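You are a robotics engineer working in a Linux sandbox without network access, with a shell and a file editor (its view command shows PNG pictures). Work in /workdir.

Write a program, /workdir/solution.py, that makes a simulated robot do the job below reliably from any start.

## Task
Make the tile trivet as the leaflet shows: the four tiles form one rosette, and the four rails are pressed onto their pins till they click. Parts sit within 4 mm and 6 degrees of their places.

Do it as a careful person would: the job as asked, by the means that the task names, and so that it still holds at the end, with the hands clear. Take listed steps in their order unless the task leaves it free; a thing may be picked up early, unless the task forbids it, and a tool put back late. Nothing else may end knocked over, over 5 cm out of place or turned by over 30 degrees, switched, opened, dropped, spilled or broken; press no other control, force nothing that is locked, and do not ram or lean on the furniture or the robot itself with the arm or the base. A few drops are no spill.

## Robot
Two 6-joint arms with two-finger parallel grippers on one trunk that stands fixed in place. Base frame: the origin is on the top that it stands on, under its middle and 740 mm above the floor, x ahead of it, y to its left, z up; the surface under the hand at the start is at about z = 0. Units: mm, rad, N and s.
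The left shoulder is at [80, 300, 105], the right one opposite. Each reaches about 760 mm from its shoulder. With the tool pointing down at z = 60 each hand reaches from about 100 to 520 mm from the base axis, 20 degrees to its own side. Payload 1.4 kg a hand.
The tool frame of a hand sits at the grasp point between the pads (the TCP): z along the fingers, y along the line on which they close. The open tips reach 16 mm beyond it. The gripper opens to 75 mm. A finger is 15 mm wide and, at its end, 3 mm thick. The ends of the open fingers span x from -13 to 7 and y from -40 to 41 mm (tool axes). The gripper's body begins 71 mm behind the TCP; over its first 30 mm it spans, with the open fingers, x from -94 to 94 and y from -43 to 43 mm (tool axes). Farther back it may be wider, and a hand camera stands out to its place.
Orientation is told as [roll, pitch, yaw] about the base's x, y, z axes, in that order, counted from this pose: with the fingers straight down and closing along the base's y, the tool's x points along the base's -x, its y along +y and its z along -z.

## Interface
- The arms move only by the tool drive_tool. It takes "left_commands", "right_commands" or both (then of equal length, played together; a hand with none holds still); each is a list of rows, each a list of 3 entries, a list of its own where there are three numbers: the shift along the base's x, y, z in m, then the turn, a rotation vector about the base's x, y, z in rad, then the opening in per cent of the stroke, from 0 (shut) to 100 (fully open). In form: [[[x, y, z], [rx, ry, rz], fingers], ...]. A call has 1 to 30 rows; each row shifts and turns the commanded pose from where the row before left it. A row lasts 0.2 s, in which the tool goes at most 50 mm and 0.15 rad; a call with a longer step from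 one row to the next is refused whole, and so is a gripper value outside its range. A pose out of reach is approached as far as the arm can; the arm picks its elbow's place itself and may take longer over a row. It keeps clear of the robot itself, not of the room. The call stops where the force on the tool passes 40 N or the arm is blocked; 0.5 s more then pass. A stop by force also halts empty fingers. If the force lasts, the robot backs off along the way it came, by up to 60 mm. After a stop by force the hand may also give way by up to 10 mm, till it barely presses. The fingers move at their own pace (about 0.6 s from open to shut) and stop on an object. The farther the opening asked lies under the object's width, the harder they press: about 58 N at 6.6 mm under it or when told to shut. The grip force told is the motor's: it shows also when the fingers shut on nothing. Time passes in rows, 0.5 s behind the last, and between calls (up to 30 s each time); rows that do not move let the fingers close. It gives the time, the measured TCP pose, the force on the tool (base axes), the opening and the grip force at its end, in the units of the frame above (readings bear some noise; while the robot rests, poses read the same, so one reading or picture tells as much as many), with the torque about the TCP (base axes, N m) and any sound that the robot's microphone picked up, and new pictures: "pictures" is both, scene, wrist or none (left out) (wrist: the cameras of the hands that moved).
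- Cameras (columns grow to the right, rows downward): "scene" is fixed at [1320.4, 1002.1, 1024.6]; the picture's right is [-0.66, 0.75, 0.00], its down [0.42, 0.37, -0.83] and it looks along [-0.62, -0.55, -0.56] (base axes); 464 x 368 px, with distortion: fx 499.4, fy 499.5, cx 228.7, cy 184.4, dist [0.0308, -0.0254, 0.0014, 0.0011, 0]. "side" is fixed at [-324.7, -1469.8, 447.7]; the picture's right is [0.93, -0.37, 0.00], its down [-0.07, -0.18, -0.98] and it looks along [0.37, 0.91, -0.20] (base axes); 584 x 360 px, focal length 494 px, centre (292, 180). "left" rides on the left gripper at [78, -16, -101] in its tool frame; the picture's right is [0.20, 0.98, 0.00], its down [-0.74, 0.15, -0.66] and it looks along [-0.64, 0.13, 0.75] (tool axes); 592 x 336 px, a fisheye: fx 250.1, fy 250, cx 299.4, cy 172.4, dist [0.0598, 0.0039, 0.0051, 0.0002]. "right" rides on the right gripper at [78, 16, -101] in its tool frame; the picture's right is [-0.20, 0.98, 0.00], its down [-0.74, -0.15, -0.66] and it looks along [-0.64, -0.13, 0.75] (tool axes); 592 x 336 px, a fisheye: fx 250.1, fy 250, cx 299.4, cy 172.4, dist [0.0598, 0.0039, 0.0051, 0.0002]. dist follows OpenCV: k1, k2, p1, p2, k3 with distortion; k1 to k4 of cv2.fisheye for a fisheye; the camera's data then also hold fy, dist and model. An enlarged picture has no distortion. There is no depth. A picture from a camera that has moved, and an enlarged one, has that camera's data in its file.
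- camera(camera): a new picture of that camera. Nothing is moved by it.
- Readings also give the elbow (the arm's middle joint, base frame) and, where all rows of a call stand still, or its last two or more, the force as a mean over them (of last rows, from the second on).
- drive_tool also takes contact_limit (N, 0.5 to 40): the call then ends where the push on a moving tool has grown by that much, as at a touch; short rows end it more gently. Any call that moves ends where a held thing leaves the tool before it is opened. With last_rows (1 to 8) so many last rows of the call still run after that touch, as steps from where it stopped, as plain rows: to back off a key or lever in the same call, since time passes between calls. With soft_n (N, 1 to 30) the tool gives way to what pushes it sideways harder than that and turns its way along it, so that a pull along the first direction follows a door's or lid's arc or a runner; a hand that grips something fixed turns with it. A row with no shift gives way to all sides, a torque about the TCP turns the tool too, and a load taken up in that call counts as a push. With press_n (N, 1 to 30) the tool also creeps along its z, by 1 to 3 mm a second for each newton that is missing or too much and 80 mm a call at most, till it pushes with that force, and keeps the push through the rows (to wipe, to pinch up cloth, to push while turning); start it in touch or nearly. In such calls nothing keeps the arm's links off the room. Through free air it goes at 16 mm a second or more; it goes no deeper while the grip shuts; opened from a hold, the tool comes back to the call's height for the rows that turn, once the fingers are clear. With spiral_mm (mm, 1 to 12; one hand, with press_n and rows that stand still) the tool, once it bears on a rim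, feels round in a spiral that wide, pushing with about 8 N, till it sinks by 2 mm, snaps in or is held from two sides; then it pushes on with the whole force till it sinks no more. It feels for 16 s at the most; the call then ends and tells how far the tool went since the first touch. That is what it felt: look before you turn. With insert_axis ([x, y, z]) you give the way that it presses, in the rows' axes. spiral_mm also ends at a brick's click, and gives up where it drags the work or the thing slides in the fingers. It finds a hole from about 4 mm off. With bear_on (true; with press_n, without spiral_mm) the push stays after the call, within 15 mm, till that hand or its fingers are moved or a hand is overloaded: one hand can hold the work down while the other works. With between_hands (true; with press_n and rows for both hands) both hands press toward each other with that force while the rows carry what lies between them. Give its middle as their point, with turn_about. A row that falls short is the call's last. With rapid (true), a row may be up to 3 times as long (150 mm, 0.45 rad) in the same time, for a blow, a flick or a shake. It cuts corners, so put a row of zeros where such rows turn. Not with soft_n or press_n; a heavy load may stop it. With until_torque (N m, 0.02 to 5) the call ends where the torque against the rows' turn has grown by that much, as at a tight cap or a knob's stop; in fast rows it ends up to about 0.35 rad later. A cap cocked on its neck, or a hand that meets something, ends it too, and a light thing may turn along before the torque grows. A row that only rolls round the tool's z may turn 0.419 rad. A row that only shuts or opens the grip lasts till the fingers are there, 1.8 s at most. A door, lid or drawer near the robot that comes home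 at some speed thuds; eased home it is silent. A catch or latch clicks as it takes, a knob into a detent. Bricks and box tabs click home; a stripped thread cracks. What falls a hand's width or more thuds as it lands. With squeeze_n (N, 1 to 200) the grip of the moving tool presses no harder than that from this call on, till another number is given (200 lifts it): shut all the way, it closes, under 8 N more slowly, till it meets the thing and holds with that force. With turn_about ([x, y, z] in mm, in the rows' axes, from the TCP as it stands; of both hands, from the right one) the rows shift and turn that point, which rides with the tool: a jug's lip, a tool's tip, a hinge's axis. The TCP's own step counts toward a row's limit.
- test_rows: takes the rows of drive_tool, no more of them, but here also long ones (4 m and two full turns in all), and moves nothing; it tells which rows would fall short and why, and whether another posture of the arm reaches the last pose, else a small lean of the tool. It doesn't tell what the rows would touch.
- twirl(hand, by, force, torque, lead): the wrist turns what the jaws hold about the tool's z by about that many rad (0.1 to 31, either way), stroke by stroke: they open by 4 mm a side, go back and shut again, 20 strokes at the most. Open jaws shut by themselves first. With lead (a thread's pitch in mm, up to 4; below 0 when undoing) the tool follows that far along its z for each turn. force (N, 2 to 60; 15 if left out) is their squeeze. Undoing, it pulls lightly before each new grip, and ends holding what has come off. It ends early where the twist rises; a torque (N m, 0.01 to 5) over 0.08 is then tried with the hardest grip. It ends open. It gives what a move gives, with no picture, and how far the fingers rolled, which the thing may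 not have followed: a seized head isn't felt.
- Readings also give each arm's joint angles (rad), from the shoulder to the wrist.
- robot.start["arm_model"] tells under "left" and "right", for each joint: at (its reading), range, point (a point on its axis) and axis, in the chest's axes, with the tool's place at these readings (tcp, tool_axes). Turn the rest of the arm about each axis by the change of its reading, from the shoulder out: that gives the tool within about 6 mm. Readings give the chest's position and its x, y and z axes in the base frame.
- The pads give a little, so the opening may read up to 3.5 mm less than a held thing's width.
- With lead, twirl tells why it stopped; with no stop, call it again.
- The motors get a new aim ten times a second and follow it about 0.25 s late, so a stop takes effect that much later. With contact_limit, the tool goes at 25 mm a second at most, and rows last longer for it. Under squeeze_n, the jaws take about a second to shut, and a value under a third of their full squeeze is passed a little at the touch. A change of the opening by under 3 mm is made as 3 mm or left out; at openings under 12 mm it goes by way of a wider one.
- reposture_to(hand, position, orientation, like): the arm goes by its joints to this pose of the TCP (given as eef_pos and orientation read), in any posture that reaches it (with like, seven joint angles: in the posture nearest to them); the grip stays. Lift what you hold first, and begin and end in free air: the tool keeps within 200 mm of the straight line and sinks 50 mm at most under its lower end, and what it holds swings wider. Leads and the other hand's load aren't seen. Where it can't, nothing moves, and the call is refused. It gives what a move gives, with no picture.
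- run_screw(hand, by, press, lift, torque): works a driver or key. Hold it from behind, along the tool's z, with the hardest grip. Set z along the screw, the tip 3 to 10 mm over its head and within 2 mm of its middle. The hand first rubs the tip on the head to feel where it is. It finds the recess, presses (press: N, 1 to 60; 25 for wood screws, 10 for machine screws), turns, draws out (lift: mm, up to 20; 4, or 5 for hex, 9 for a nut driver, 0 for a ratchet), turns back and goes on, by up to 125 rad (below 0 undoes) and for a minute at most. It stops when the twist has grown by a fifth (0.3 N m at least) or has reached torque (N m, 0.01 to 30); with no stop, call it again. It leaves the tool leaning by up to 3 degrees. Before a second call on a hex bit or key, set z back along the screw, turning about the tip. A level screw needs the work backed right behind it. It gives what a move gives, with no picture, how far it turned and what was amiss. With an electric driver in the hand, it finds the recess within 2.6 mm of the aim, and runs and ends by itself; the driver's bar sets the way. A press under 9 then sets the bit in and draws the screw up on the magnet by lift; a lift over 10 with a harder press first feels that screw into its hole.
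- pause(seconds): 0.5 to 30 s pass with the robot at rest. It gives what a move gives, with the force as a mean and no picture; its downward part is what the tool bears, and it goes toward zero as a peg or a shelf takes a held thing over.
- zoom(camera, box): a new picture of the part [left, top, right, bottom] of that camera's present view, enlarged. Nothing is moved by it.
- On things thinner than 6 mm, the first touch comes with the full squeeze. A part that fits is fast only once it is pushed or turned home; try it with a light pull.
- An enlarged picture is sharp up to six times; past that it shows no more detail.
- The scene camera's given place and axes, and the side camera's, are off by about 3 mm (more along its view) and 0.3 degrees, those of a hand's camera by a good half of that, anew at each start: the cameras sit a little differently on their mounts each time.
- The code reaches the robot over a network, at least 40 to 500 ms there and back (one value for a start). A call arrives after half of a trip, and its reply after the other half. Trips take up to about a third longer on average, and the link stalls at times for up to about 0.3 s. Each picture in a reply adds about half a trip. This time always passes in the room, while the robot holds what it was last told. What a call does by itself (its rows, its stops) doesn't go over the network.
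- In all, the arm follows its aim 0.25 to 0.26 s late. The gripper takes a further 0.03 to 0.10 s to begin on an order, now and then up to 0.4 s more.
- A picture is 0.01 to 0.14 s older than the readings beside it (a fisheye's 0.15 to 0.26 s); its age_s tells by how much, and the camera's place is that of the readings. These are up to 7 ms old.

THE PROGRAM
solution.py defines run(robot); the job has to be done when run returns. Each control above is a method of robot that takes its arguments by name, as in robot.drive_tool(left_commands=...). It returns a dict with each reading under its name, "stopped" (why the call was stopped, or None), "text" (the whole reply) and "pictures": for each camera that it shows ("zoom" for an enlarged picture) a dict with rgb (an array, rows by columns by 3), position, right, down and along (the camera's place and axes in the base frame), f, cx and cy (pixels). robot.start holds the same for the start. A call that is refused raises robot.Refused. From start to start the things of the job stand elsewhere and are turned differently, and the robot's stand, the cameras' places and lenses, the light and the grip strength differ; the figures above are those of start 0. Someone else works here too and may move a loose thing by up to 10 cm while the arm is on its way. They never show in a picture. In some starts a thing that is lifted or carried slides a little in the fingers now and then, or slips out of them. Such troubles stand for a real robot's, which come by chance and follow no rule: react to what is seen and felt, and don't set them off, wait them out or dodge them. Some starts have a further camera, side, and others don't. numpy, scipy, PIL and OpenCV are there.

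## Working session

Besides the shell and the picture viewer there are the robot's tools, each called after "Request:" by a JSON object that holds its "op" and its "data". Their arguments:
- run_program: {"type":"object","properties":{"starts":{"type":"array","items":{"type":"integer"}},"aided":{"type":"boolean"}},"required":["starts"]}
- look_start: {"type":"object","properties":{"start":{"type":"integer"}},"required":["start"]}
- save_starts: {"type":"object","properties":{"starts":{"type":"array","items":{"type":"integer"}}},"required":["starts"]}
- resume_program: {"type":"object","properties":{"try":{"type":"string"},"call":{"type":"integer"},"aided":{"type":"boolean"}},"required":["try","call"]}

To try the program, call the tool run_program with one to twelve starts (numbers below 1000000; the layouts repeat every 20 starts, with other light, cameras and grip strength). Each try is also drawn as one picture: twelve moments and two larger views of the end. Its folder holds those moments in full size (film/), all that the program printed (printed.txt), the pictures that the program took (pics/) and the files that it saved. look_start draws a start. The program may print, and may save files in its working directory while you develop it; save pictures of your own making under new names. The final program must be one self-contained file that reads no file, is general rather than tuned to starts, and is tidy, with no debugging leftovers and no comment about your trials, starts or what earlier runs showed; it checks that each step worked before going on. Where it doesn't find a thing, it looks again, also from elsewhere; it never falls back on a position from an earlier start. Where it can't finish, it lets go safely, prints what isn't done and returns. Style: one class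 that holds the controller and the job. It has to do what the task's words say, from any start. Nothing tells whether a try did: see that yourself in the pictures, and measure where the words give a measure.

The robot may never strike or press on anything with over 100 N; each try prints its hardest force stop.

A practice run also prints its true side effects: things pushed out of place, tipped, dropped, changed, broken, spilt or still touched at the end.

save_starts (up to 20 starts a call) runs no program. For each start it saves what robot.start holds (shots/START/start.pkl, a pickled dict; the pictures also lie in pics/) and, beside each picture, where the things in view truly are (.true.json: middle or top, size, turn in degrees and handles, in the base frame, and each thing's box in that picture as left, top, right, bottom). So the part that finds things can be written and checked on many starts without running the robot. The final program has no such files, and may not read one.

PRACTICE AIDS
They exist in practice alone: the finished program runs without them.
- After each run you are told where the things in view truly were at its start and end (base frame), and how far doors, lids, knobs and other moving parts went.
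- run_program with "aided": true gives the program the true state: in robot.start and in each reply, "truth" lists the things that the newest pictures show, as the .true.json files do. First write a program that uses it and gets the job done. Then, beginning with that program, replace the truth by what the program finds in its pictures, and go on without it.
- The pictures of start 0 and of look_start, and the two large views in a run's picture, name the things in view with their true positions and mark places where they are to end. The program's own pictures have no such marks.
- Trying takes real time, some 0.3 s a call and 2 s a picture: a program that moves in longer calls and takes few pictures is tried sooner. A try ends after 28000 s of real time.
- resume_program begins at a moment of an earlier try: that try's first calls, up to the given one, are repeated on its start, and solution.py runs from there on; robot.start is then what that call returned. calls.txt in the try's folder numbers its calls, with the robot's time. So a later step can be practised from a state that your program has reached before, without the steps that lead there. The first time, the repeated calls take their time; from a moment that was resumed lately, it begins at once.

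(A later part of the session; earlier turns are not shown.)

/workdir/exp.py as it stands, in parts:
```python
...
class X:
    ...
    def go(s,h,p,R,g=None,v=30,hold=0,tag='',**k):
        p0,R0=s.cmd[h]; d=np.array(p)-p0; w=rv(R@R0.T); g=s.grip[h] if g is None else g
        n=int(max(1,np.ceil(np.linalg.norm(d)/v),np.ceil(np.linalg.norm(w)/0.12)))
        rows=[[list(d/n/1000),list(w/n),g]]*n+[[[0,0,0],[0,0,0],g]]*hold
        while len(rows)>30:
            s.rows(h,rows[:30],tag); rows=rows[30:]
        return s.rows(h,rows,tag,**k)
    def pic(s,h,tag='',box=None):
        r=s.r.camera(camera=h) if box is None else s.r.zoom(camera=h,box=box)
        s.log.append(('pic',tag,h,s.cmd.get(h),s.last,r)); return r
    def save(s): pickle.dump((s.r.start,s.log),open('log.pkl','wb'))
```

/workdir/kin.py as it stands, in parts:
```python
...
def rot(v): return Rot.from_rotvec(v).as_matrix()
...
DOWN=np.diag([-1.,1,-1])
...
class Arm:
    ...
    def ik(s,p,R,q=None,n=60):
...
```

Request:
{"op": "run_program", "data": {"starts": [2]}}

```text
start 2: the program ran to its end; ended at 119 s after 128 calls; force stops 0; side effects: none; picture: runs/004_start2/film.png
truly, at the start (base frame, mm): trivet base middle [275.0, 133.0, 11.0], turned -52.0 degrees; patterned tile middle [265.0, 482.0, 15.0], turned -156.0 degrees; patterned tile middle [222.0, 314.0, 11.0], turned -29.0 degrees; patterned tile middle [363.0, 436.0, 15.0], turned 6.0 degrees; patterned tile middle [418.0, 347.0, 15.0], turned 53.0 degrees; long rail middle [415.0, -123.0, 17.0], turned -89.0 degrees; short rail middle [264.0, -94.0, 17.0], turned -157.0 degrees; long rail middle [358.0, -124.0, 17.0], turned -89.0 degrees; short rail middle [154.0, -164.0, 12.0], turned 100.0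 degrees; tile board middle [345.0, 383.0, 5.0], turned -87.0 degrees; rail board middle [330.0, -124.0, 5.0], turned -89.0 degrees; jar carrier middle [575.0, -213.0, 16.0], turned -90.0 degrees; trivet leaflet middle [577.0, 138.0, 133.0], turned -90.0 degrees
truly, at the end (base frame, mm): trivet base middle [275.0, 133.0, 11.0], turned -52.0 degrees; patterned tile middle [265.0, 482.0, 15.0], turned -156.0 degrees; patterned tile middle [222.0, 314.0, 11.0], turned -29.0 degrees; patterned tile middle [363.0, 436.0, 15.0], turned 6.0 degrees; patterned tile middle [418.0, 347.0, 15.0], turned 53.0 degrees; long rail middle [415.0, -123.0, 17.0], turned -89.0 degrees; short rail middle [264.0, -94.0, 17.0], turned -157.0 degrees; long rail middle [358.0, -124.0, 17.0], turned -89.0 degrees; short rail middle [154.0, -164.0, 12.0], turned 100.0 degrees; rail board middle [330.0, -124.0, 5.0], turned -89.0 degrees; jar carrier middle [575.0, -213.0, 16.0], turned -90.0 degrees; tile board middle [345.0, 383.0, 5.0], turned -87.0 degrees; trivet leaflet middle [577.0, 138.0, 133.0], turned -90.0 degrees
.1, -0.5, 0.9] gap 75.1 None
ax2 t 99.4 cmd [275. 133.  61.] meas-cmd [-0.7 -0.9  1.7] [ 0.18  0.14 -0.08] F [-0.4, 0.7, 0.1] gap 75.1 None
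ax2 t 100.4 cmd [275. 133.  60.] meas-cmd [ 0.1 -1.   2.1] [ 0.07 -0.09 -0.02] F [0.4, 0.4, 0.9] gap 75.1 None
ax2 t 101.3 cmd [275. 133.  59.] meas-cmd [ 0.2 -0.5  1.9] [ 0.07 -0.09 -0.02] F [-0.2, -0.5, 0.7] gap 75.1 None
ax2 t 102.2 cmd [275. 133.  58.] meas-cmd [ 0.1 -0.4  1.9] [-0.02 -0.16 -0.02] F [0.1, -1.4, 0.3] gap 75.1 None
ax2 t 103.2 cmd [275. 133.  57.] meas-cmd [ 0.2 -1.2  2. ] [-0.02 -0.16 -0.02] F [0.7, 0.2, 0.5] gap 75.1 None
ax2 t 104.1 cmd [275. 133.  56.] meas-cmd [ 0.  -1.6  1.9] [-0.11 -0.23 -0.14] F [2.3, -2.7, 0.5] gap 75.1 None
ax2 t 105.0 cmd [275. 133.  55.] meas-cmd [ 0.5 -2.   1.8] [-0.11 -0.23 -0.14] F [1.5, -1.9, 1.2] gap 75.1 None
ax2 t 106.0 cmd [275. 133.  54.] meas-cmd [ 0.2 -0.7  1.6] [ 0.04 -0.05 -0.02] F [0.3, -0.3, 0.3] gap 75.1 None
ax2 t 106.9 cmd [275. 133.  53.] meas-cmd [ 0.  -1.1  1.8] [-0.06 -0.12 -0.02] F [0.1, -0.1, 1.0] gap 75.1 None
ax2 t 107.8 cmd [275. 133.  52.] meas-cmd [ 0.7 -0.8  1.4] [-0.06 -0.12 -0.02] F [-0.1, -0.5, 1.6] gap 75.1 None
ax2 t 108.7 cmd [275. 133.  51.] meas-cmd [ 0.3 -0.8  2.5] [-0.06 -0.12 -0.02] F [-0.1, -0.3, 0.8] gap 75.1 None
ax2 t 109.7 cmd [275. 133.  50.] meas-cmd [-0.3 -1.   1.9] [-0.06 -0.12 -0.02] F [1.1, -0.5, 1.2] gap 75.1 None
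ax2 t 110.7 cmd [275. 133.  51.] meas-cmd [0.  0.1 1. ] [ 0.13  0.03 -0.02] F [-0.1, -0.2, -2.6] gap 75.1 None
ax2 t 111.6 cmd [275. 133.  52.] meas-cmd [-0.7 -0.3  0.1] [ 0.09  0.07 -0.02] F [-1.2, -0.2, -1.3] gap 75.1 None
ax2 t 112.5 cmd [275. 133.  53.] meas-cmd [-0.6 -0.4 -1. ] [ 0.09  0.07 -0.02] F [0.2, 0.9, -0.3] gap 75.1 None
ax2 t 113.5 cmd [275. 133.  54.] meas-cmd [-1.2 -0.1 -1.6] [ 0.23  0.18 -0.08] F [0.0, 0.6, -0.9] gap 75.1 None
ax2 t 114.4 cmd [275. 133.  55.] meas-cmd [-1.1 -0.5 -1.5] [ 0.23  0.18 -0.08] F [-0.8, 1.2, -0.6] gap 75.1 None
ax2 t 115.3 cmd [275. 133.  56.] meas-cmd [-0.2 -0.2 -0.9] [ 0.23  0.18 -0.02] F [-1.6, 1.7, -1.4] gap 75.1 None
ax2 t 116.3 cmd [275. 133.  57.] meas-cmd [-0.4  0.  -1.6] [ 0.23  0.18 -0.02] F [3.2, -3.0, -1.1] gap 75.1 None
ax2 t 117.2 cmd [275. 133.  58.] meas-cmd [-0.7  0.3 -2.4] [ 0.32  0.25 -0.02] F [0.2, 0.5, -1.0] gap 75.1 None
ax2 t 118.1 cmd [275. 133.  59.] meas-cmd [-0.5 -0.4 -2.1] [ 0.32  0.25 -0.02] F [-0.6, -0.5, -0.7] gap 75.1 None
ax2 t 119.1 cmd [275. 133.  60.] meas-cmd [-0.4  0.  -2.6] [ 0.23  0.18 -0.02] F [0.7, -0.9, -0.9] gap 75.1 None
```

```bash
cd /workdir; head -150 runs/004_start2/printed.txt | cut -c1-260 | awk 'NR<50 || NR%2==0'; ls runs/004_start2/pics
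```

```text
 t 1.3 cmd [396. 296. 120.] meas-cmd [ 0.1  0.2 -3.2] [-0.17  0.4  -0.11] F [0.7, -0.7, 0.4] gap 75.1 None
time: 1.3
left_eef_pos: [396.1, 296.2, 116.8]
left_orientation: [-0.003, 0.007, -0.002]
left_ft_force: [0.7, -0.7, 0.4]
left_mean force: [-0.09, 0.16, -2.13]
left_moment: [0.0, -0.03, 0.01]
left_finger_gap: 75.1
left_grip_force: 0.1
left_joint angles: [0.009, 0.429, 0.0, 1.337, 1.384, 1.567, 0.009]
left_elbow: [190.0, 299.1, 345.1]
right_eef_pos: [396.3, -296.5, 119.4]
right_orientation: [0.005, 0.04, 0.0]
right_ft_force: [-0.9, 1.0, -0.7]
right_mean force: [-0.09, 0.3, 0.31]
right_moment: [-0.01, 0.0, -0.04]
right_finger_gap: 75.1
right_grip_force: 0.1
right_joint angles: [0.007, 0.464, 0.0, 1.281, 1.436, 1.566, 0.007]
right_elbow: [197.8, -299.0, 341.1]
left joints allow a turn about the tool's z of: [2.094, -2.094]
chest position: [0.0, 0.0, 105.1]
chest axes: [[1.0, 0.0, 0.0], [0.0, 1.0, 0.0], [0.0, 0.0, 1.0]]
['stopped', 'text', 'time', 'left_eef_pos', 'left_orientation', 'left_ft_force', 'left_mean force', 'left_moment', 'left_finger_gap', 'left_grip_force', 'left_joint angles', 'left_elbow', 'right_eef_pos', 'right_orientation', 'right_ft_force', 'right_mean forc
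 t 4.0 cmd [275. 133. 110.] meas-cmd [ 0.  -1.5  0.9] [0.21 0.02 0.32] F [0.5, -0.5, -0.6] gap 75.1 None
taken
['stopped', 'text', 'taken', 'pictures']
 t 6.5 cmd [275. 133.  60.] meas-cmd [-0.4 -0.6  2.8] [-0.02 -0.16  0.2 ] F [0.9, -0.3, 1.5] gap 75.1 None
ax0 t 8.2 cmd [276. 133.  60.] meas-cmd [-1.2 -0.4  2.7] [-0.02 -0.16  0.2 ] F [0.3, 0.1, 0.7] gap 75.1 None
ax0 t 9.1 cmd [277. 133.  60.] meas-cmd [-2.1  0.2  1.8] [0.09 0.07 0.09] F [-0.4, 0.1, -0.2] gap 75.1 None
ax0 t 10.0 cmd [278. 133.  60.] meas-cmd [-2.6  1.1  1.2] [0.14 0.11 0.09] F [-1.8, 0.9, 0.2] gap 75.1 None
ax0 t 10.9 cmd [279. 133.  60.] meas-cmd [-3.1  0.6  0.1] [0.32 0.25 0.09] F [-2.6, 1.1, -0.8] gap 75.1 None
ax0 t 11.9 cmd [280. 133.  60.] meas-cmd [-3.4  0.   0.3] [0.23 0.18 0.09] F [-0.8, 1.3, -0.9] gap 75.1 None
ax0 t 12.8 cmd [281. 133.  60.] meas-cmd [-2.4  0.2  0.5] [0.18 0.14 0.09] F [-1.7, 0.0, -0.7] gap 75.1 None
ax0 t 13.7 cmd [282. 133.  60.] meas-cmd [-2.1  0.6  0.4] [0.18 0.14 0.09] F [-3.7, 1.8, -1.2] gap 75.1 None
ax0 t 14.7 cmd [283. 133.  60.] meas-cmd [-1.8  0.2  0. ] [ 0.16 -0.02  0.09] F [-5.3, 3.3, -1.7] gap 75.1 None
ax0 t 15.6 cmd [284. 133.  60.] meas-cmd [-0.9  0.   0.4] [ 0.07 -0.09  0.09] F [-2.4, 1.4, -0.8] gap 75.1 None
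ax0 t 16.5 cmd [285. 133.  60.] meas-cmd [-0.7 -0.2  0.6] [ 0.07 -0.09  0.09] F [-4.6, 3.5, -1.6] gap 75.1 None
ax0 t 17.4 cmd [284. 133.  60.] meas-cmd [ 0.4 -0.4  0.7] [ 0.07 -0.09  0.09] F [-0.8, -0.1, -0.1] gap 75.1 None
ax0 t 18.4 cmd [283. 133.  60.] meas-cmd [ 0.7 -1.   0.7] [ 0.07 -0.09  0.03] F [-1.6, 1.3, -0.4] gap 75.1 None
ax0 t 19.3 cmd [282. 133.  60.] meas-cmd [ 0.8 -1.   0.3] [ 0.16 -0.02 -0.08] F [1.5, -0.5, 1.0] gap 75.1 None
ax0 t 20.2 cmd [281. 133.  60.] meas-cmd [ 0.8  0.2 -0.6] [ 0.23  0.18 -0.14] F [2.4, -1.5, -0.5] gap 75.1 None
ax0 t 21.2 cmd [280. 133.  60.] meas-cmd [ 0.5  0.7 -1.1] [ 0.32  0.25 -0.14] F [2.3, -2.0, -0.5] gap 75.1 None
ax0 t 22.1 cmd [279. 133.  60.] meas-cmd [ 0.4  0.8 -0.5] [ 0.32  0.25 -0.14] F [3.1, -0.4, 1.1] gap 75.1 None
ax0 t 23.1 cmd [278. 133.  60.] meas-cmd [ 1.4  0.8 -0.5] [ 0.32  0.25 -0.14] F [1.7, -0.8, 0.6] gap 75.1 None
ax0 t 24.0 cmd [277. 133.  60.] meas-cmd [ 0.4  0.9 -0.9] [ 0.41  0.32 -0.2 ] F [2.4, -0.1, -0.4] gap 75.1 None
ax0 t 24.9 cmd [276. 133.  60.] meas-cmd [ 0.5  0.9 -0.7] [ 0.32  0.25 -0.2 ] F [1.0, -0.5, 1.1] gap 75.1 None
ax0 t 25.9 cmd [275. 133.  60.] meas-cmd [ 0.5  0.  -0.8] [ 0.41  0.32 -0.2 ] F [1.6, -0.8, 0.2] gap 75.1 None
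ax0 t 26.8 cmd [274. 133.  60.] meas-cmd [ 0.7  0.4 -0.6] [ 0.32  0.25 -0.2 ] F [2.2, 0.1, 0.9] gap 75.1 None
ax0 t 27.7 cmd [273. 133.  60.] meas-cmd [ 1.5  0.3 -0.5] [ 0.41  0.32 -0.2 ] F [1.3, -1.1, -0.4] gap 75.1 None
ax0 t 29.6 cmd [271. 133.  60.] meas-cmd [ 1.1  0.1 -0.8] [ 0.32  0.25 -0.2 ] F [1.5, -0.1, 1.1] gap 75.1 None
ax0 t 31.4 cmd [269. 133.  60.] meas-cmd [ 1.  -0.1  0.2] [ 0.23  0.18 -0.08] F [4.9, -3.1, 0.9] gap 75.1 None
ax0 t 33.3 cmd [267. 133.  60.] meas-cmd [ 1.3 -0.5 -0.3] [ 0.23  0.18 -0.08] F [3.4, -0.8, 2.2] gap 75.1 None
ax0 t 35.1 cmd [265. 133.  60.] meas-cmd [ 0.6 -0.4 -0.8] [ 0.32  0.25 -0.2 ] F [3.9, -1.7, 0.6] gap 75.1 None
ax0 t 37.0 cmd [267. 133.  60.] meas-cmd [-1.2  0.5 -1. ] [ 0.41  0.32 -0.08] F [-1.0, 1.3, -1.3] gap 75.1 None
ax0 t 38.9 cmd [269. 133.  60.] meas-cmd [-1.4  0.2 -0.1] [0.18 0.14 0.03] F [-1.2, 0.9, -0.4] gap 75.1 None
ax0 t 40.7 cmd [271. 133.  60.] meas-cmd [-0.6  0.5  0. ] [0.09 0.07 0.09] F [-1.6, 0.7, -0.6] gap 75.1 None
ax0 t 42.6 cmd [273. 133.  60.] meas-cmd [-1.2 -0.5  0.4] [ 0.07 -0.09  0.09] F [-1.5, 1.6, -0.9] gap 75.1 None
ax0 t 44.5 cmd [275. 133.  60.] meas-cmd [-0.3 -0.4  0.4] [-0.11 -0.23  0.09] F [-1.9, 1.0, -0.3] gap 75.1 None
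ax1 t 46.3 cmd [275. 135.  60.] meas-cmd [ 0.2 -1.6  0.9] [-0.11 -0.23  0.09] F [0.1, -0.3, 0.4] gap 75.1 None
ax1 t 48.2 cmd [275. 137.  60.] meas-cmd [ 1.4 -1.8  0.4] [-0.02 -0.16  0.09] F [-0.2, -1.8, -0.4] gap 75.1 None
ax1 t 50.0 cmd [275. 139.  60.] meas-cmd [ 0.5 -1.4 -0.1] [0.14 0.11 0.03] F [2.3, -2.7, -0.1] gap 75.1 None
ax1 t 51.9 cmd [275. 141.  60.] meas-cmd [-0.4 -1.1 -0.5] [0.14 0.11 0.09] F [2.1, -3.1, -0.2] gap 75.1 None
ax1 t 53.7 cmd [275. 143.  60.] meas-cmd [-0.3 -1.5 -0.3] [0.23 0.18 0.09] F [0.7, -1.4, 0.2] gap 75.1 None
ax1 t 55.6 cmd [275. 141.  60.] meas-cmd [-0.4  0.  -0.5] [ 0.23  0.18 -0.02] F [-0.8, -0.1, 0.3] gap 75.1 None
ax1 t 57.5 cmd [275. 139.  60.] meas-cmd [-0.7  1.3 -0.3] [ 0.18  0.14 -0.08] F [-1.0, 1.3, -0.3] gap 75.1 None
ax1 t 59.4 cmd [275. 137.  60.] meas-cmd [0.3 1.2 0.2] [ 0.16 -0.02 -0.02] F [-5.4, 4.1, -1.2] gap 75.1 None
ax1 t 61.2 cmd [275. 135.  60.] meas-cmd [ 0.5  0.7 -0.3] [ 0.16 -0.02 -0.2 ] F [-1.0, 1.4, 0.3] gap 75.1 None
ax1 t 63.1 cmd [275. 133.  60.] meas-cmd [-0.1  1.6  0. ] [ 0.07 -0.09 -0.2 ] F [-2.8, 3.4, -2.5] gap 75.1 None
ax1 t 64.9 cmd [275. 131.  60.] meas-cmd [0.8 1.3 0. ] [ 0.03 -0.13 -0.2 ] F [-0.6, 1.6, 0.2] gap 75.1 None
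ax1 t 66.8 cmd [275. 129.  60.] meas-cmd [-0.2  0.7 -0.1] [ 0.03 -0.13 -0.2 ] F [-0.8, 0.7, -0.1] gap 75.1 None
ax1 t 68.6 cmd [275. 127.  60.] meas-cmd [ 0.6  0.2 -0.2] [-0.11 -0.23 -0.2 ] F [-0.9, 0.9, -1.6] gap 75.1 None
ax1 t 70.5 cmd [275. 125.  60.] meas-cmd [ 1.   0.  -0.4] [-0.11 -0.23 -0.2 ] F [-0.4, 1.4, -0.4] gap 75.1 None
ax1 t 72.4 cmd [275. 123.  60.] meas-cmd [ 0.7  0.  -0.2] [-0.11 -0.23 -0.2 ] F [-3.0, 2.4, -0.8] gap 75.1 None
ax1 t 74.2 cmd [275. 125.  60.] meas-cmd [ 1.1 -1.6  0. ] [-0.16 -0.27 -0.08] F [0.6, -0.7, 0.5] gap 75.1 None
ax1 t 76.1 cmd [275. 127.  60.] meas-cmd [ 1.7 -2.9  0.1] [-0.19 -0.22  0.03] F [0.3, -1.4, 0.5] gap 75.1 None
ax1 t 77.9 cmd [275. 129.  60.] meas-cmd [ 1.1 -1.7 -0.4] [ 0.07 -0.09  0.09] F [0.4, -0.8, 0.1] gap 75.1 None
ax1 t 79.8 cmd [275. 131.  60.] meas-cmd [-0.4 -1.4 -1.3] [0.14 0.11 0.09] F [0.7, -2.1, 0.8] gap 75.1 None
ax1 t 81.7 cmd [275. 133.  60.] meas-cmd [ 0.1 -1.8 -0.6] [0.09 0.07 0.03] F [3.0, -2.5, 1.8] gap 75.1 None
ax2 t 83.5 cmd [275. 133.  62.] meas-cmd [-0.6 -0.4 -1.6] [0.32 0.25 0.09] F [-1.3, 1.1, -1.2] gap 75.1 None
ax2 t 85.4 cmd [275. 133.  64.] meas-cmd [-0.5 -0.8 -2.8] [ 0.32  0.25 -0.02] F [-0.6, 0.2, -1.1] gap 75.1 None
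ax2 t 87.2 cmd [275. 133.  66.] meas-cmd [-1.  -0.4 -2.5] [0.41 0.32 0.03] F [0.2, 0.3, -0.7] gap 75.1 None
ax2 t 89.2 cmd [275. 133.  68.] meas-cmd [ 0.6 -0.8 -1.8] [0.23 0.18 0.09] F [3.6, -3.7, -0.6] gap 75.1 None
ax2 t 91.0 cmd [275. 133.  70.] meas-cmd [ 0.1 -0.9 -2.2] [ 0.41  0.32 -0.02] F [-0.3, 0.5, -1.7] gap 75.1 None
ax2 t 92.9 cmd [275. 133.  68.] meas-cmd [ 0.3 -1.2 -0.3] [ 0.23  0.18 -0.02] F [0.9, -1.4, -0.5] gap 75.1 None
ax2 t 94.8 cmd [275. 133.  66.] meas-cmd [ 0.  -0.6  0.1] [ 0.23  0.18 -0.02] F [-0.2, -1.3, 0.5] gap 75.1 None
ax2 t 96.6 cmd [275. 133.  64.] meas-cmd [-0.2 -0.3  0.9] [0.23 0.18 0.15] F [1.9, -1.2, 0.3] gap 75.1 None
ax2 t 98.5 cmd [275. 133.  62.] meas-cmd [-0.6 -0.9  0.8] [0.14 0.11 0.03] F [1.1, -0.5, 0.9] gap 75.1 None
ax2 t 100.4 cmd [275. 133.  60.] meas-cmd [ 0.1 -1.   2.1] [ 0.07 -0.09 -0.02] F [0.4, 0.4, 0.9] gap 75.1 None
ax2 t 102.2 cmd [275. 133.  58.] meas-cmd [ 0.1 -0.4  1.9] [-0.02 -0.16 -0.02] F [0.1, -1.4, 0.3] gap 75.1 None
ax2 t 104.1 cmd [275. 133.  56.] meas-cmd [ 0.  -1.6  1.9] [-0.11 -0.23 -0.14] F [2.3, -2.7, 0.5] gap 75.1 None
ax2 t 106.0 cmd [275. 133.  54.] meas-cmd [ 0.2 -0.7  1.6] [ 0.04 -0.05 -0.02] F [0.3, -0.3, 0.3] gap 75.1 None
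ax2 t 107.8 cmd [275. 133.  52.] meas-cmd [ 0.7 -0.8  1.4] [-0.06 -0.12 -0.02] F [-0.1, -0.5, 1.6] gap 75.1 None
ax2 t 109.7 cmd [275. 133.  50.] meas-cmd [-0.3 -1.   1.9] [-0.06 -0.12 -0.02] F [1.1, -0.5, 1.2] gap 75.1 None
ax2 t 111.6 cmd [275. 133.  52.] meas-cmd [-0.7 -0.3  0.1] [ 0.09  0.07 -0.02] F [-1.2, -0.2, -1.3] gap 75.1 None
ax2 t 113.5 cmd [275. 133.  54.] meas-cmd [-1.2 -0.1 -1.6] [ 0.23  0.18 -0.08] F [0.0, 0.6, -0.9] gap 75.1 None
ax2 t 115.3 cmd [275. 133.  56.] meas-cmd [-0.2 -0.2 -0.9] [ 0.23  0.18 -0.02] F [-1.6, 1.7, -1.4] gap 75.1 None
ax2 t 117.2 cmd [275. 133.  58.] meas-cmd [-0.7  0.3 -2.4] [ 0.32  0.25 -0.02] F [0.2, 0.5, -1.0] gap 75.1 None
ax2 t 119.1 cmd [275. 133.  60.] meas-cmd [-0.4  0.  -2.6] [ 0.23  0.18 -0.02] F [0.7, -0.9, -0.9] gap 75.1 None
000_left.json
000_left.png
000_right.json
000_right.png
000_scene.json
000_scene.png
000_side.json
000_side.png
003_left.json
003_left.png
004_zoom.json
004_zoom.png
005_zoom.json
005_zoom.png
008_left.json
008_left.png
009_zoom.json
009_zoom.png
```

```bash
cd /workdir; cat > mont.py <<'E'
import sys,cv2,numpy as np
def mont(files,out,cols=3,w=592,h=None):
    ims=[]
    for f in files:
        im=cv2.imread(f) if isinstance(f,str) else f
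        s=w/im.shape[1]; im=cv2.resize(im,None,fx=s,fy=s,interpolation=cv2.INTER_AREA if s<1 else cv2.INTER_CUBIC)
        if isinstance(f,str): cv2.putText(im,f.split('/')[-1][:-4],(4,18),0,0.55,(0,0,255),2)
        ims.append(im)
    rows=[]
    for k in range(0,len(ims),cols):
        r=ims[k:k+cols]; H=max(i.shape[0] for i in r)
        c=np.zeros((H,w*cols,3),np.uint8)
        for j,i in enumerate(r): c[:i.shape[0],j*w:j*w+i.shape[1]]=i[:,:w]
        rows.append(c)
    cv2.imwrite(out,np.vstack(rows),[cv2.IMWRITE_JPEG_QUALITY,88] if out.endswith('jpg') else [])
if __name__=='__main__':
    mont(sys.argv[4:],sys.argv[1],int(sys.argv[2]),int(sys.argv[3]))
E
cd runs/004_start2/pics; python3 /workdir/mont.py /workdir/v/m.jpg 3 592 003_left.png 008_left.png ../film/05*.png 004_zoom.png 005_zoom.png 009_zoom.png; cat 003_left.json 004_zoom.json 005_zoom.json 009_zoom.json
```

```text
{"position": [214.9, 182.1, 212.8], "right": [0.6423, 0.7664, 0.0006], "down": [0.579, -0.4858, 0.6548], "along": [0.5022, -0.4202, -0.7558], "f": 250.1, "cx": 299.4, "cy": 172.4, "fy": 250.0, "dist": [0.0598, 0.0039, 0.0051, 0.0002], "model": "fisheye", "age_s": 0.189}{"position": [214.9, 182.1, 212.8], "right": [0.6423, 0.7664, 0.0006], "down": [0.579, -0.4858, 0.6548], "along": [0.5022, -0.4202, -0.7558], "f": 380.0, "cx": 294.4, "cy": 349.0, "age_s": 0.195}{"position": [214.9, 182.1, 212.8], "right": [0.6423, 0.7664, 0.0006], "down": [0.579, -0.4858, 0.6548], "along": [0.5022, -0.4202, -0.7558], "f": 138.0, "cx": 295.8, "cy": 295.8, "age_s": 0.192}{"position": [214.2, 183.7, 164.2], "right": [0.6437, 0.7653, 0.0003], "down": [0.5756, -0.4844, 0.6589], "along": [0.5044, -0.4239, -0.7523], "f": 380.0, "cx": 294.4, "cy": 349.0, "age_s": 0.199}
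```

View /workdir/v/m.jpg

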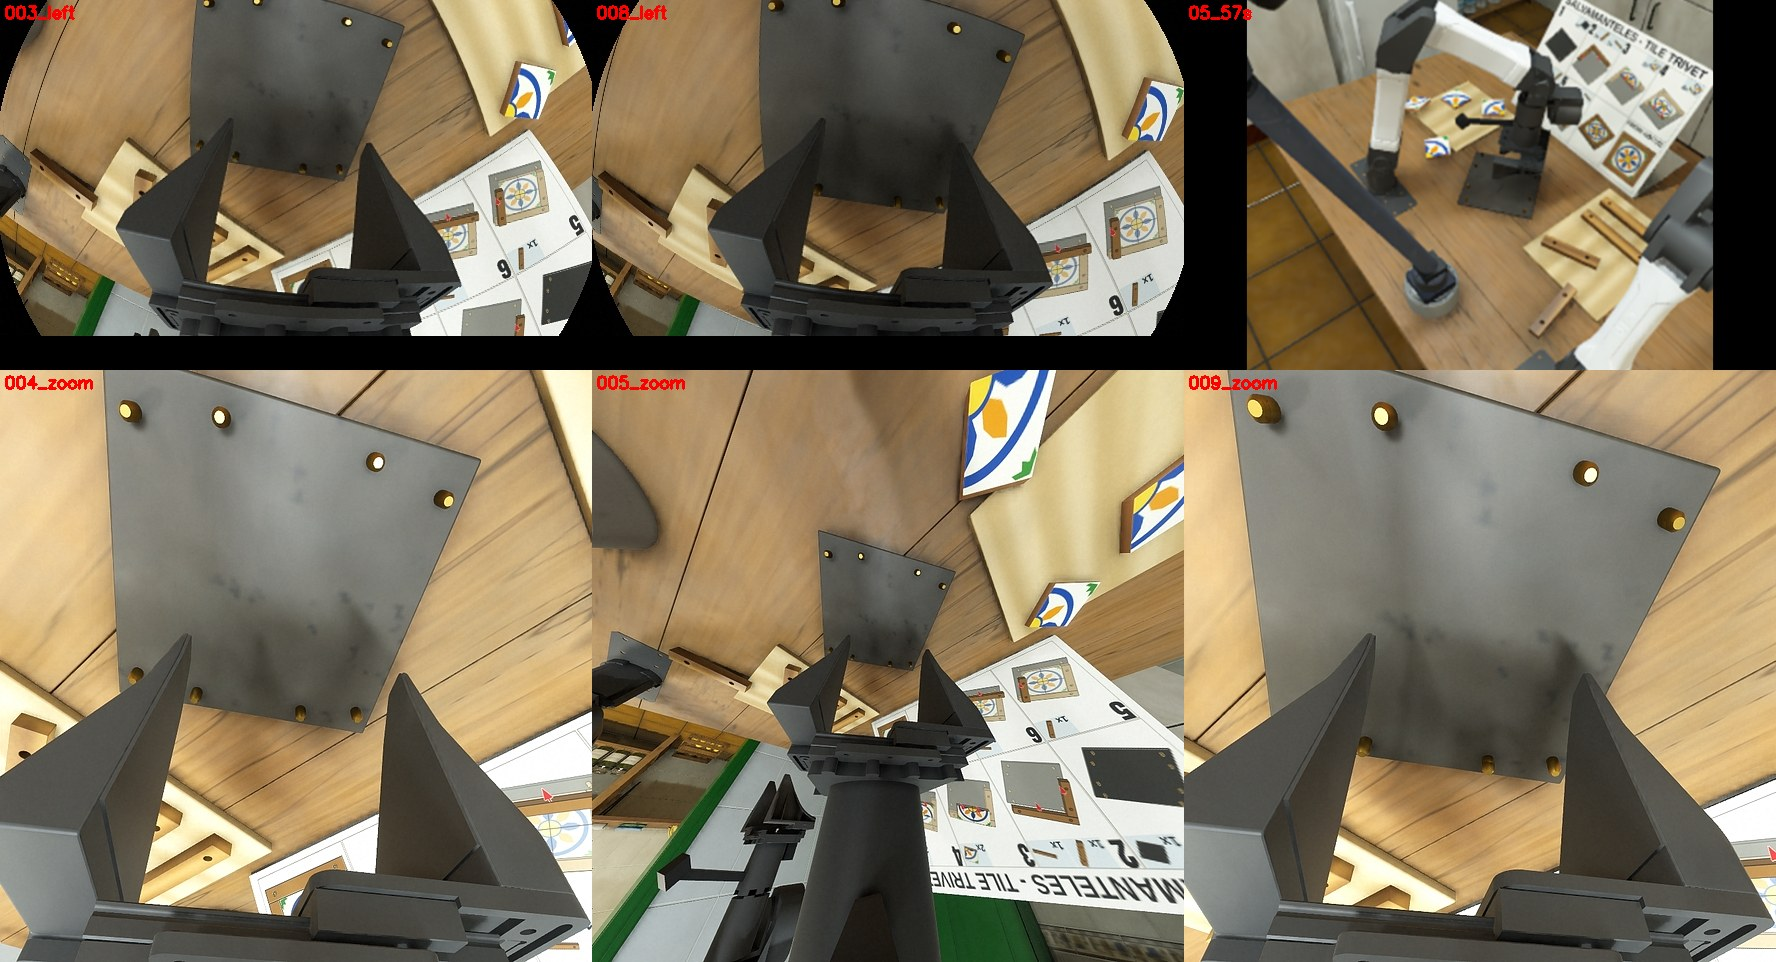

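```bash
cd /workdir
cat > solution.py <<'E'
import sys; sys.path.insert(0,'/workdir')
from exp import *
def run(robot):
    x=X(robot)
    Rz=lambda a: rot([0,0,np.radians(a)])
    Ry=lambda a: rot([0,np.radians(a),0])
    T={t['name']+str(i):t for i,t in enumerate(robot.start['truth'])}
    c=np.array([t for t in T.values() if t['name']=='trivet base'][0]['centre'])*[1,1,0]
    rng=np.random.default_rng(1)
    for h,sg in (('left',1),('right',-1)):
        arm=Arm(robot.start,h)
        j1=np.array([60,300*sg]); az=np.degrees(np.arctan2(*(c[:2]-j1)[::-1]))
        x.go(h,[300,250*sg,120],DOWN)
        for k in range(22):
            while True:
                R=Rz(az)@Ry(-rng.uniform(-5,22))@rot([rng.uniform(-.15,.15),0,0])@Rz(rng.uniform(-105,105))@DOWN
                z=rng.uniform(55,130)
                p=c+[0,0,z]+np.r_[rng.uniform(-45,45,2),0]-(R@[1,0,0])*[1,1,0]*10
                if arm.ik(p,R)[1]<1: break
            R0=x.cmd[h][1]
            x.go(h,(x.cmd[h][0]+p)/2,Rz(az)@Ry(-10)@DOWN)
            x.go(h,p,R,hold=1,tag='cal'); x.pic(h,'cal',[120,0,480,300])
        if h=='left':
            x.go(h,c+[0,30,60],Rz(az)@DOWN,hold=1)
            for b in ([200,-60,400,140],[-50,0,300,200],[250,100,350,200]):
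                try: r=x.pic(h,'box',b); print(b,r['text'],{k:r['pictures']['zoom'][k] for k in('f','cx','cy')})
                except robot.Refused as e: print(b,e)
        x.go(h,[330,270*sg,110],DOWN)
        if h=='left':
            x.go(h,[320,240,60],DOWN)
            for g in (100,77,50,29,0):
                x.go(h,[320,240,60],DOWN,g=g,hold=3); x.pic(h,f'fing',[150,0,450,300])
            x.go(h,[330,270*sg,110],DOWN,g=100)
    h='right'
    for yaw in (-65,25,100):
        x.go(h,[189,-252,60],Rz(yaw)@DOWN,hold=1); x.pic(h,'side',[150,0,450,300])
    x.go(h,[317,-170,45],Rz(78)@DOWN,hold=1); x.pic(h,'rail',[150,0,450,300]); x.pic(h,'rail',[250,0,370,120])
    x.save()
E
```

```text
(no output)
```

Request:
{"op": "run_program", "data": {"starts": [9], "aided": true}}

```text
start 9: the program ran to its end; ended at 248 s after 161 calls; force stops 0; side effects: none; picture: runs/005_start9/film.png
truly, at the start (base frame, mm): trivet base middle [245.0, -8.0, 11.0], turned -90.0 degrees; patterned tile middle [213.0, 363.0, 12.0], turned -172.0 degrees; patterned tile middle [243.0, 235.0, 15.0], turned -61.0 degrees; patterned tile middle [330.0, 314.0, 15.0], turned -93.0 degrees; patterned tile middle [474.0, 313.0, 5.0], turned 88.0 degrees; long rail middle [420.0, -223.0, 17.0], turned -90.0 degrees; short rail middle [317.0, -170.0, 17.0], turned 168.0 degrees; long rail middle [375.0, -191.0, 17.0], turned -85.0 degrees; short rail middle [189.0, -252.0, 11.0], turned 115.0 degrees; tile board middle [331.0, 264.0, 5.0], turned -88.0 degrees; rail board middle [335.0, -223.0, 5.0], turned -90.0 degrees; jar carrier middle [575.0, -313.0, 16.0], turned -90.0 degrees; trivet leaflet middle [594.0, 35.0, 133.0], turned -88.0 degrees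; jar board middle [535.0, 227.0, -260.0], turned -90.0 degrees; stave board middle [215.0, 317.0, -252.0], turned -90.0 degrees; hoop board middle [215.0, -263.0, -260.0], turned -90.0 degrees
truly, at the end (base frame, mm): trivet base middle [245.0, -8.0, 11.0], turned -90.0 degrees; patterned tile middle [213.0, 363.0, 12.0], turned -172.0 degrees; patterned tile middle [243.0, 235.0, 15.0], turned -61.0 degrees; patterned tile middle [330.0, 314.0, 15.0], turned -93.0 degrees; patterned tile middle [474.0, 313.0, 5.0], turned 88.0 degrees; long rail middle [420.0, -223.0, 17.0], turned -90.0 degrees; short rail middle [317.0, -170.0, 17.0], turned 168.0 degrees; long rail middle [375.0, -191.0, 17.0], turned -85.0 degrees; short rail middle [189.0, -252.0, 11.0], turned 115.0 degrees; rail board middle [335.0, -223.0, 5.0], turned -90.0 degrees; tile board middle [331.0, 264.0, 5.0], turned -88.0 degrees; jar carrier middle [575.0, -313.0, 16.0], turned -90.0 degrees; hoop board middle [215.0, -263.0, -260.0], turned -90.0 degrees; trivet leaflet middle [594.0, 35.0, 133.0], turned -88.0 degrees; press pan middle [200.0, 27.0, -194.0], turned -90.0 degrees; half-moon board middle [102.0, -198.0, -239.0], turned -90.0 degrees
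.07] F [-0.9, -2.5, 0.4] gap 75.1 None
 t 194.5 cmd [232.6   26.88 105.42] meas-cmd [1.   2.52 0.38] [-0.11  0.2   0.19] F [1.2, -0.1, 1.0] gap 75.1 None
cal t 196.6 cmd [213.51  42.59  97.79] meas-cmd [0.39 1.21 1.81] [ 0.4   0.18 -0.52] F [-0.7, -2.7, -0.6] gap 75.1 None
 t 198.7 cmd [223.97  -0.64 103.3 ] meas-cmd [0.53 1.54 0.7 ] [-0.28 -0.29  0.39] F [1.4, 4.2, 1.3] gap 75.1 None
cal t 201.8 cmd [234.42 -43.87 108.8 ] meas-cmd [ 1.58  2.47 -1.1 ] [-0.2  -0.11  0.33] F [-0.2, -0.2, 0.1] gap 75.1 None
 t 204.9 cmd [242.47  -5.94 102.04] meas-cmd [2.13 0.84 2.86] [ 0.11 -0.2  -0.37] F [-4.1, -6.3, -2.7] gap 75.1 None
cal t 207.8 cmd [250.51  31.99  95.27] meas-cmd [0.79 3.21 1.33] [ 0.16 -0.2   0.14] F [0.1, 0.9, 1.4] gap 75.1 None
 t 210.8 cmd [267.    -4.8  106.82] meas-cmd [-0.1   1.    0.98] [-0.13 -0.05 -0.25] F [0.6, 1.7, -0.4] gap 75.1 None
cal t 212.8 cmd [283.49 -41.6  118.38] meas-cmd [1.31 2.4  0.62] [-0.48  0.09 -0.08] F [1.2, 1.3, -0.2] gap 75.1 None
 t 215.0 cmd [257.89 -37.72 109.17] meas-cmd [0.51 0.72 2.43] [ 0.56 -0.02  0.33] F [-0.7, -0.5, 0.0] gap 75.1 None
cal t 218.6 cmd [232.29 -33.84  99.96] meas-cmd [-0.49  1.94 -0.06] [-0.08 -0.14  0.64] F [-0.8, -2.1, -1.3] gap 75.1 None
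 t 222.1 cmd [241.9  -37.14 101.88] meas-cmd [ 0.2  -0.06  0.32] [-0.23  0.01 -0.42] F [-0.3, 1.7, 0.6] gap 75.1 None
cal t 224.6 cmd [251.52 -40.44 103.8 ] meas-cmd [-0.62  1.34  1.1 ] [ 0.62  0.34 -0.28] F [0.1, 1.1, 0.1] gap 75.1 None
 t 227.1 cmd [231.5  -44.27  93.86] meas-cmd [-1.    0.37  0.44] [-0.28 -0.29  0.39] F [2.1, 4.5, 1.7] gap 75.1 None
cal t 230.2 cmd [211.47 -48.1   83.92] meas-cmd [-1.27  0.7   0.08] [-0.3  -0.12  0.47] F [3.8, 4.0, 1.0] gap 75.1 None
 t 233.4 cmd [223.21 -45.76 102.63] meas-cmd [-0.81  0.36 -0.93] [-0.32  0.2  -0.46] F [-0.8, -0.8, -1.1] gap 75.1 None
cal t 234.7 cmd [234.94 -43.42 121.34] meas-cmd [-2.34  0.82  0.36] [ 0.34 -0.03  0.38] F [-0.7, -2.0, -1.1] gap 75.1 None
 t 237.4 cmd [ 330. -270.  110.] meas-cmd [-0.   0.7  0.3] [ 0.   -0.11  0.11] F [2.3, 0.1, 0.9] gap 75.1 None
 t 240.3 cmd [ 189. -252.   60.] meas-cmd [ 1.9  0.6 -0. ] [-0.07  0.16  0.2 ] F [0.9, -0.3, 0.8] gap 75.1 None
 t 244.1 cmd [ 189. -252.   60.] meas-cmd [-1.2  0.5 -0. ] [-0.11 -0.04 -9.53] F [0.2, -1.2, 0.4] gap 75.1 None
 t 245.2 cmd [ 189. -252.   60.] meas-cmd [-1.3  0.5 -0. ] [ -0.07  -0.11 -84.53] F [0.7, 0.3, 0.6] gap 75.1 None
 t 247.6 cmd [ 317. -170.   45.] meas-cmd [0.7 0.8 0.3] [  0.39  -0.11 -84.19] F [-3.6, -1.9, -1.0] gap 75.1 None
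```

```bash
cd /workdir; grep -n "^\[" runs/005_start9/printed.txt | cut -c1-300; python3 - <<'E'
import pickle,cv2,numpy as np
from mont import mont
st,log=pickle.load(open('runs/005_start9/log.pkl','rb'))
print([l[5]['text'] for l in log if l[0]=='move'][-3])
P=[l for l in log if l[0]=='pic']
g=lambda l:np.ascontiguousarray(l[5]['pictures']['zoom']['rgb'][:,:,::-1])
mont([g(l) for l in P if l[1]!='cal'],'v/m.jpg',4,480)
mont([g(l) for l in P if l[1]=='cal'][::2][:20],'v/m2.jpg',5,350)
E
```

```text
47:[200, -60, 400, 140] -60 is not a number from 0 to 336
48:[-50, 0, 300, 200] -50 is not a number from 0 to 592
49:[250, 100, 350, 200] 5.72 times; it has an f, cx and cy of its own {'f': 1429.7, 'cx': 292.1, 'cy': 430.0}
time: 244.1
left_eef_pos: [331.1, 269.7, 107.1]
left_orientation: [0.002, -0.004, 0.0]
left_ft_force: [-0.1, 0.1, 0.0]
left_moment: [0.03, -0.04, 0.01]
left_finger_gap: 74.8
left_grip_force: 0.1
left_joint angles: [0.098, 0.168, 0.0, 1.714, 1.257, 1.574, 0.098]
left_elbow: [124.3, 294.0, 365.2]
right_eef_pos: [187.8, -251.5, 60.0]
right_orientation: [-0.002, 0.0, 0.27]
right_ft_force: [0.2, -1.2, 0.4]
right_moment: [-0.01, 0.0, 0.01]
right_finger_gap: 75.1
right_grip_force: 0.1
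right_joint angles: [0.342, -0.33, 0.0, 2.358, 1.115, 1.573, 0.07]
right_elbow: [-2.2, -322.0, 355.0]
right hand out of reach, approached as far as the arm can: row 14 (row 14: the arm would meet the robot's body; short by 0.0 mm and 0.105 rad)
right joints allow a turn about the tool's z of: [1.745, 0.0]
chest position: [-0.0, -0.0, 105.0]
chest axes: [[1.0, 0.0, 0.0], [0.0, 1.0, 0.0], [0.0, 0.0, 1.0]]
```

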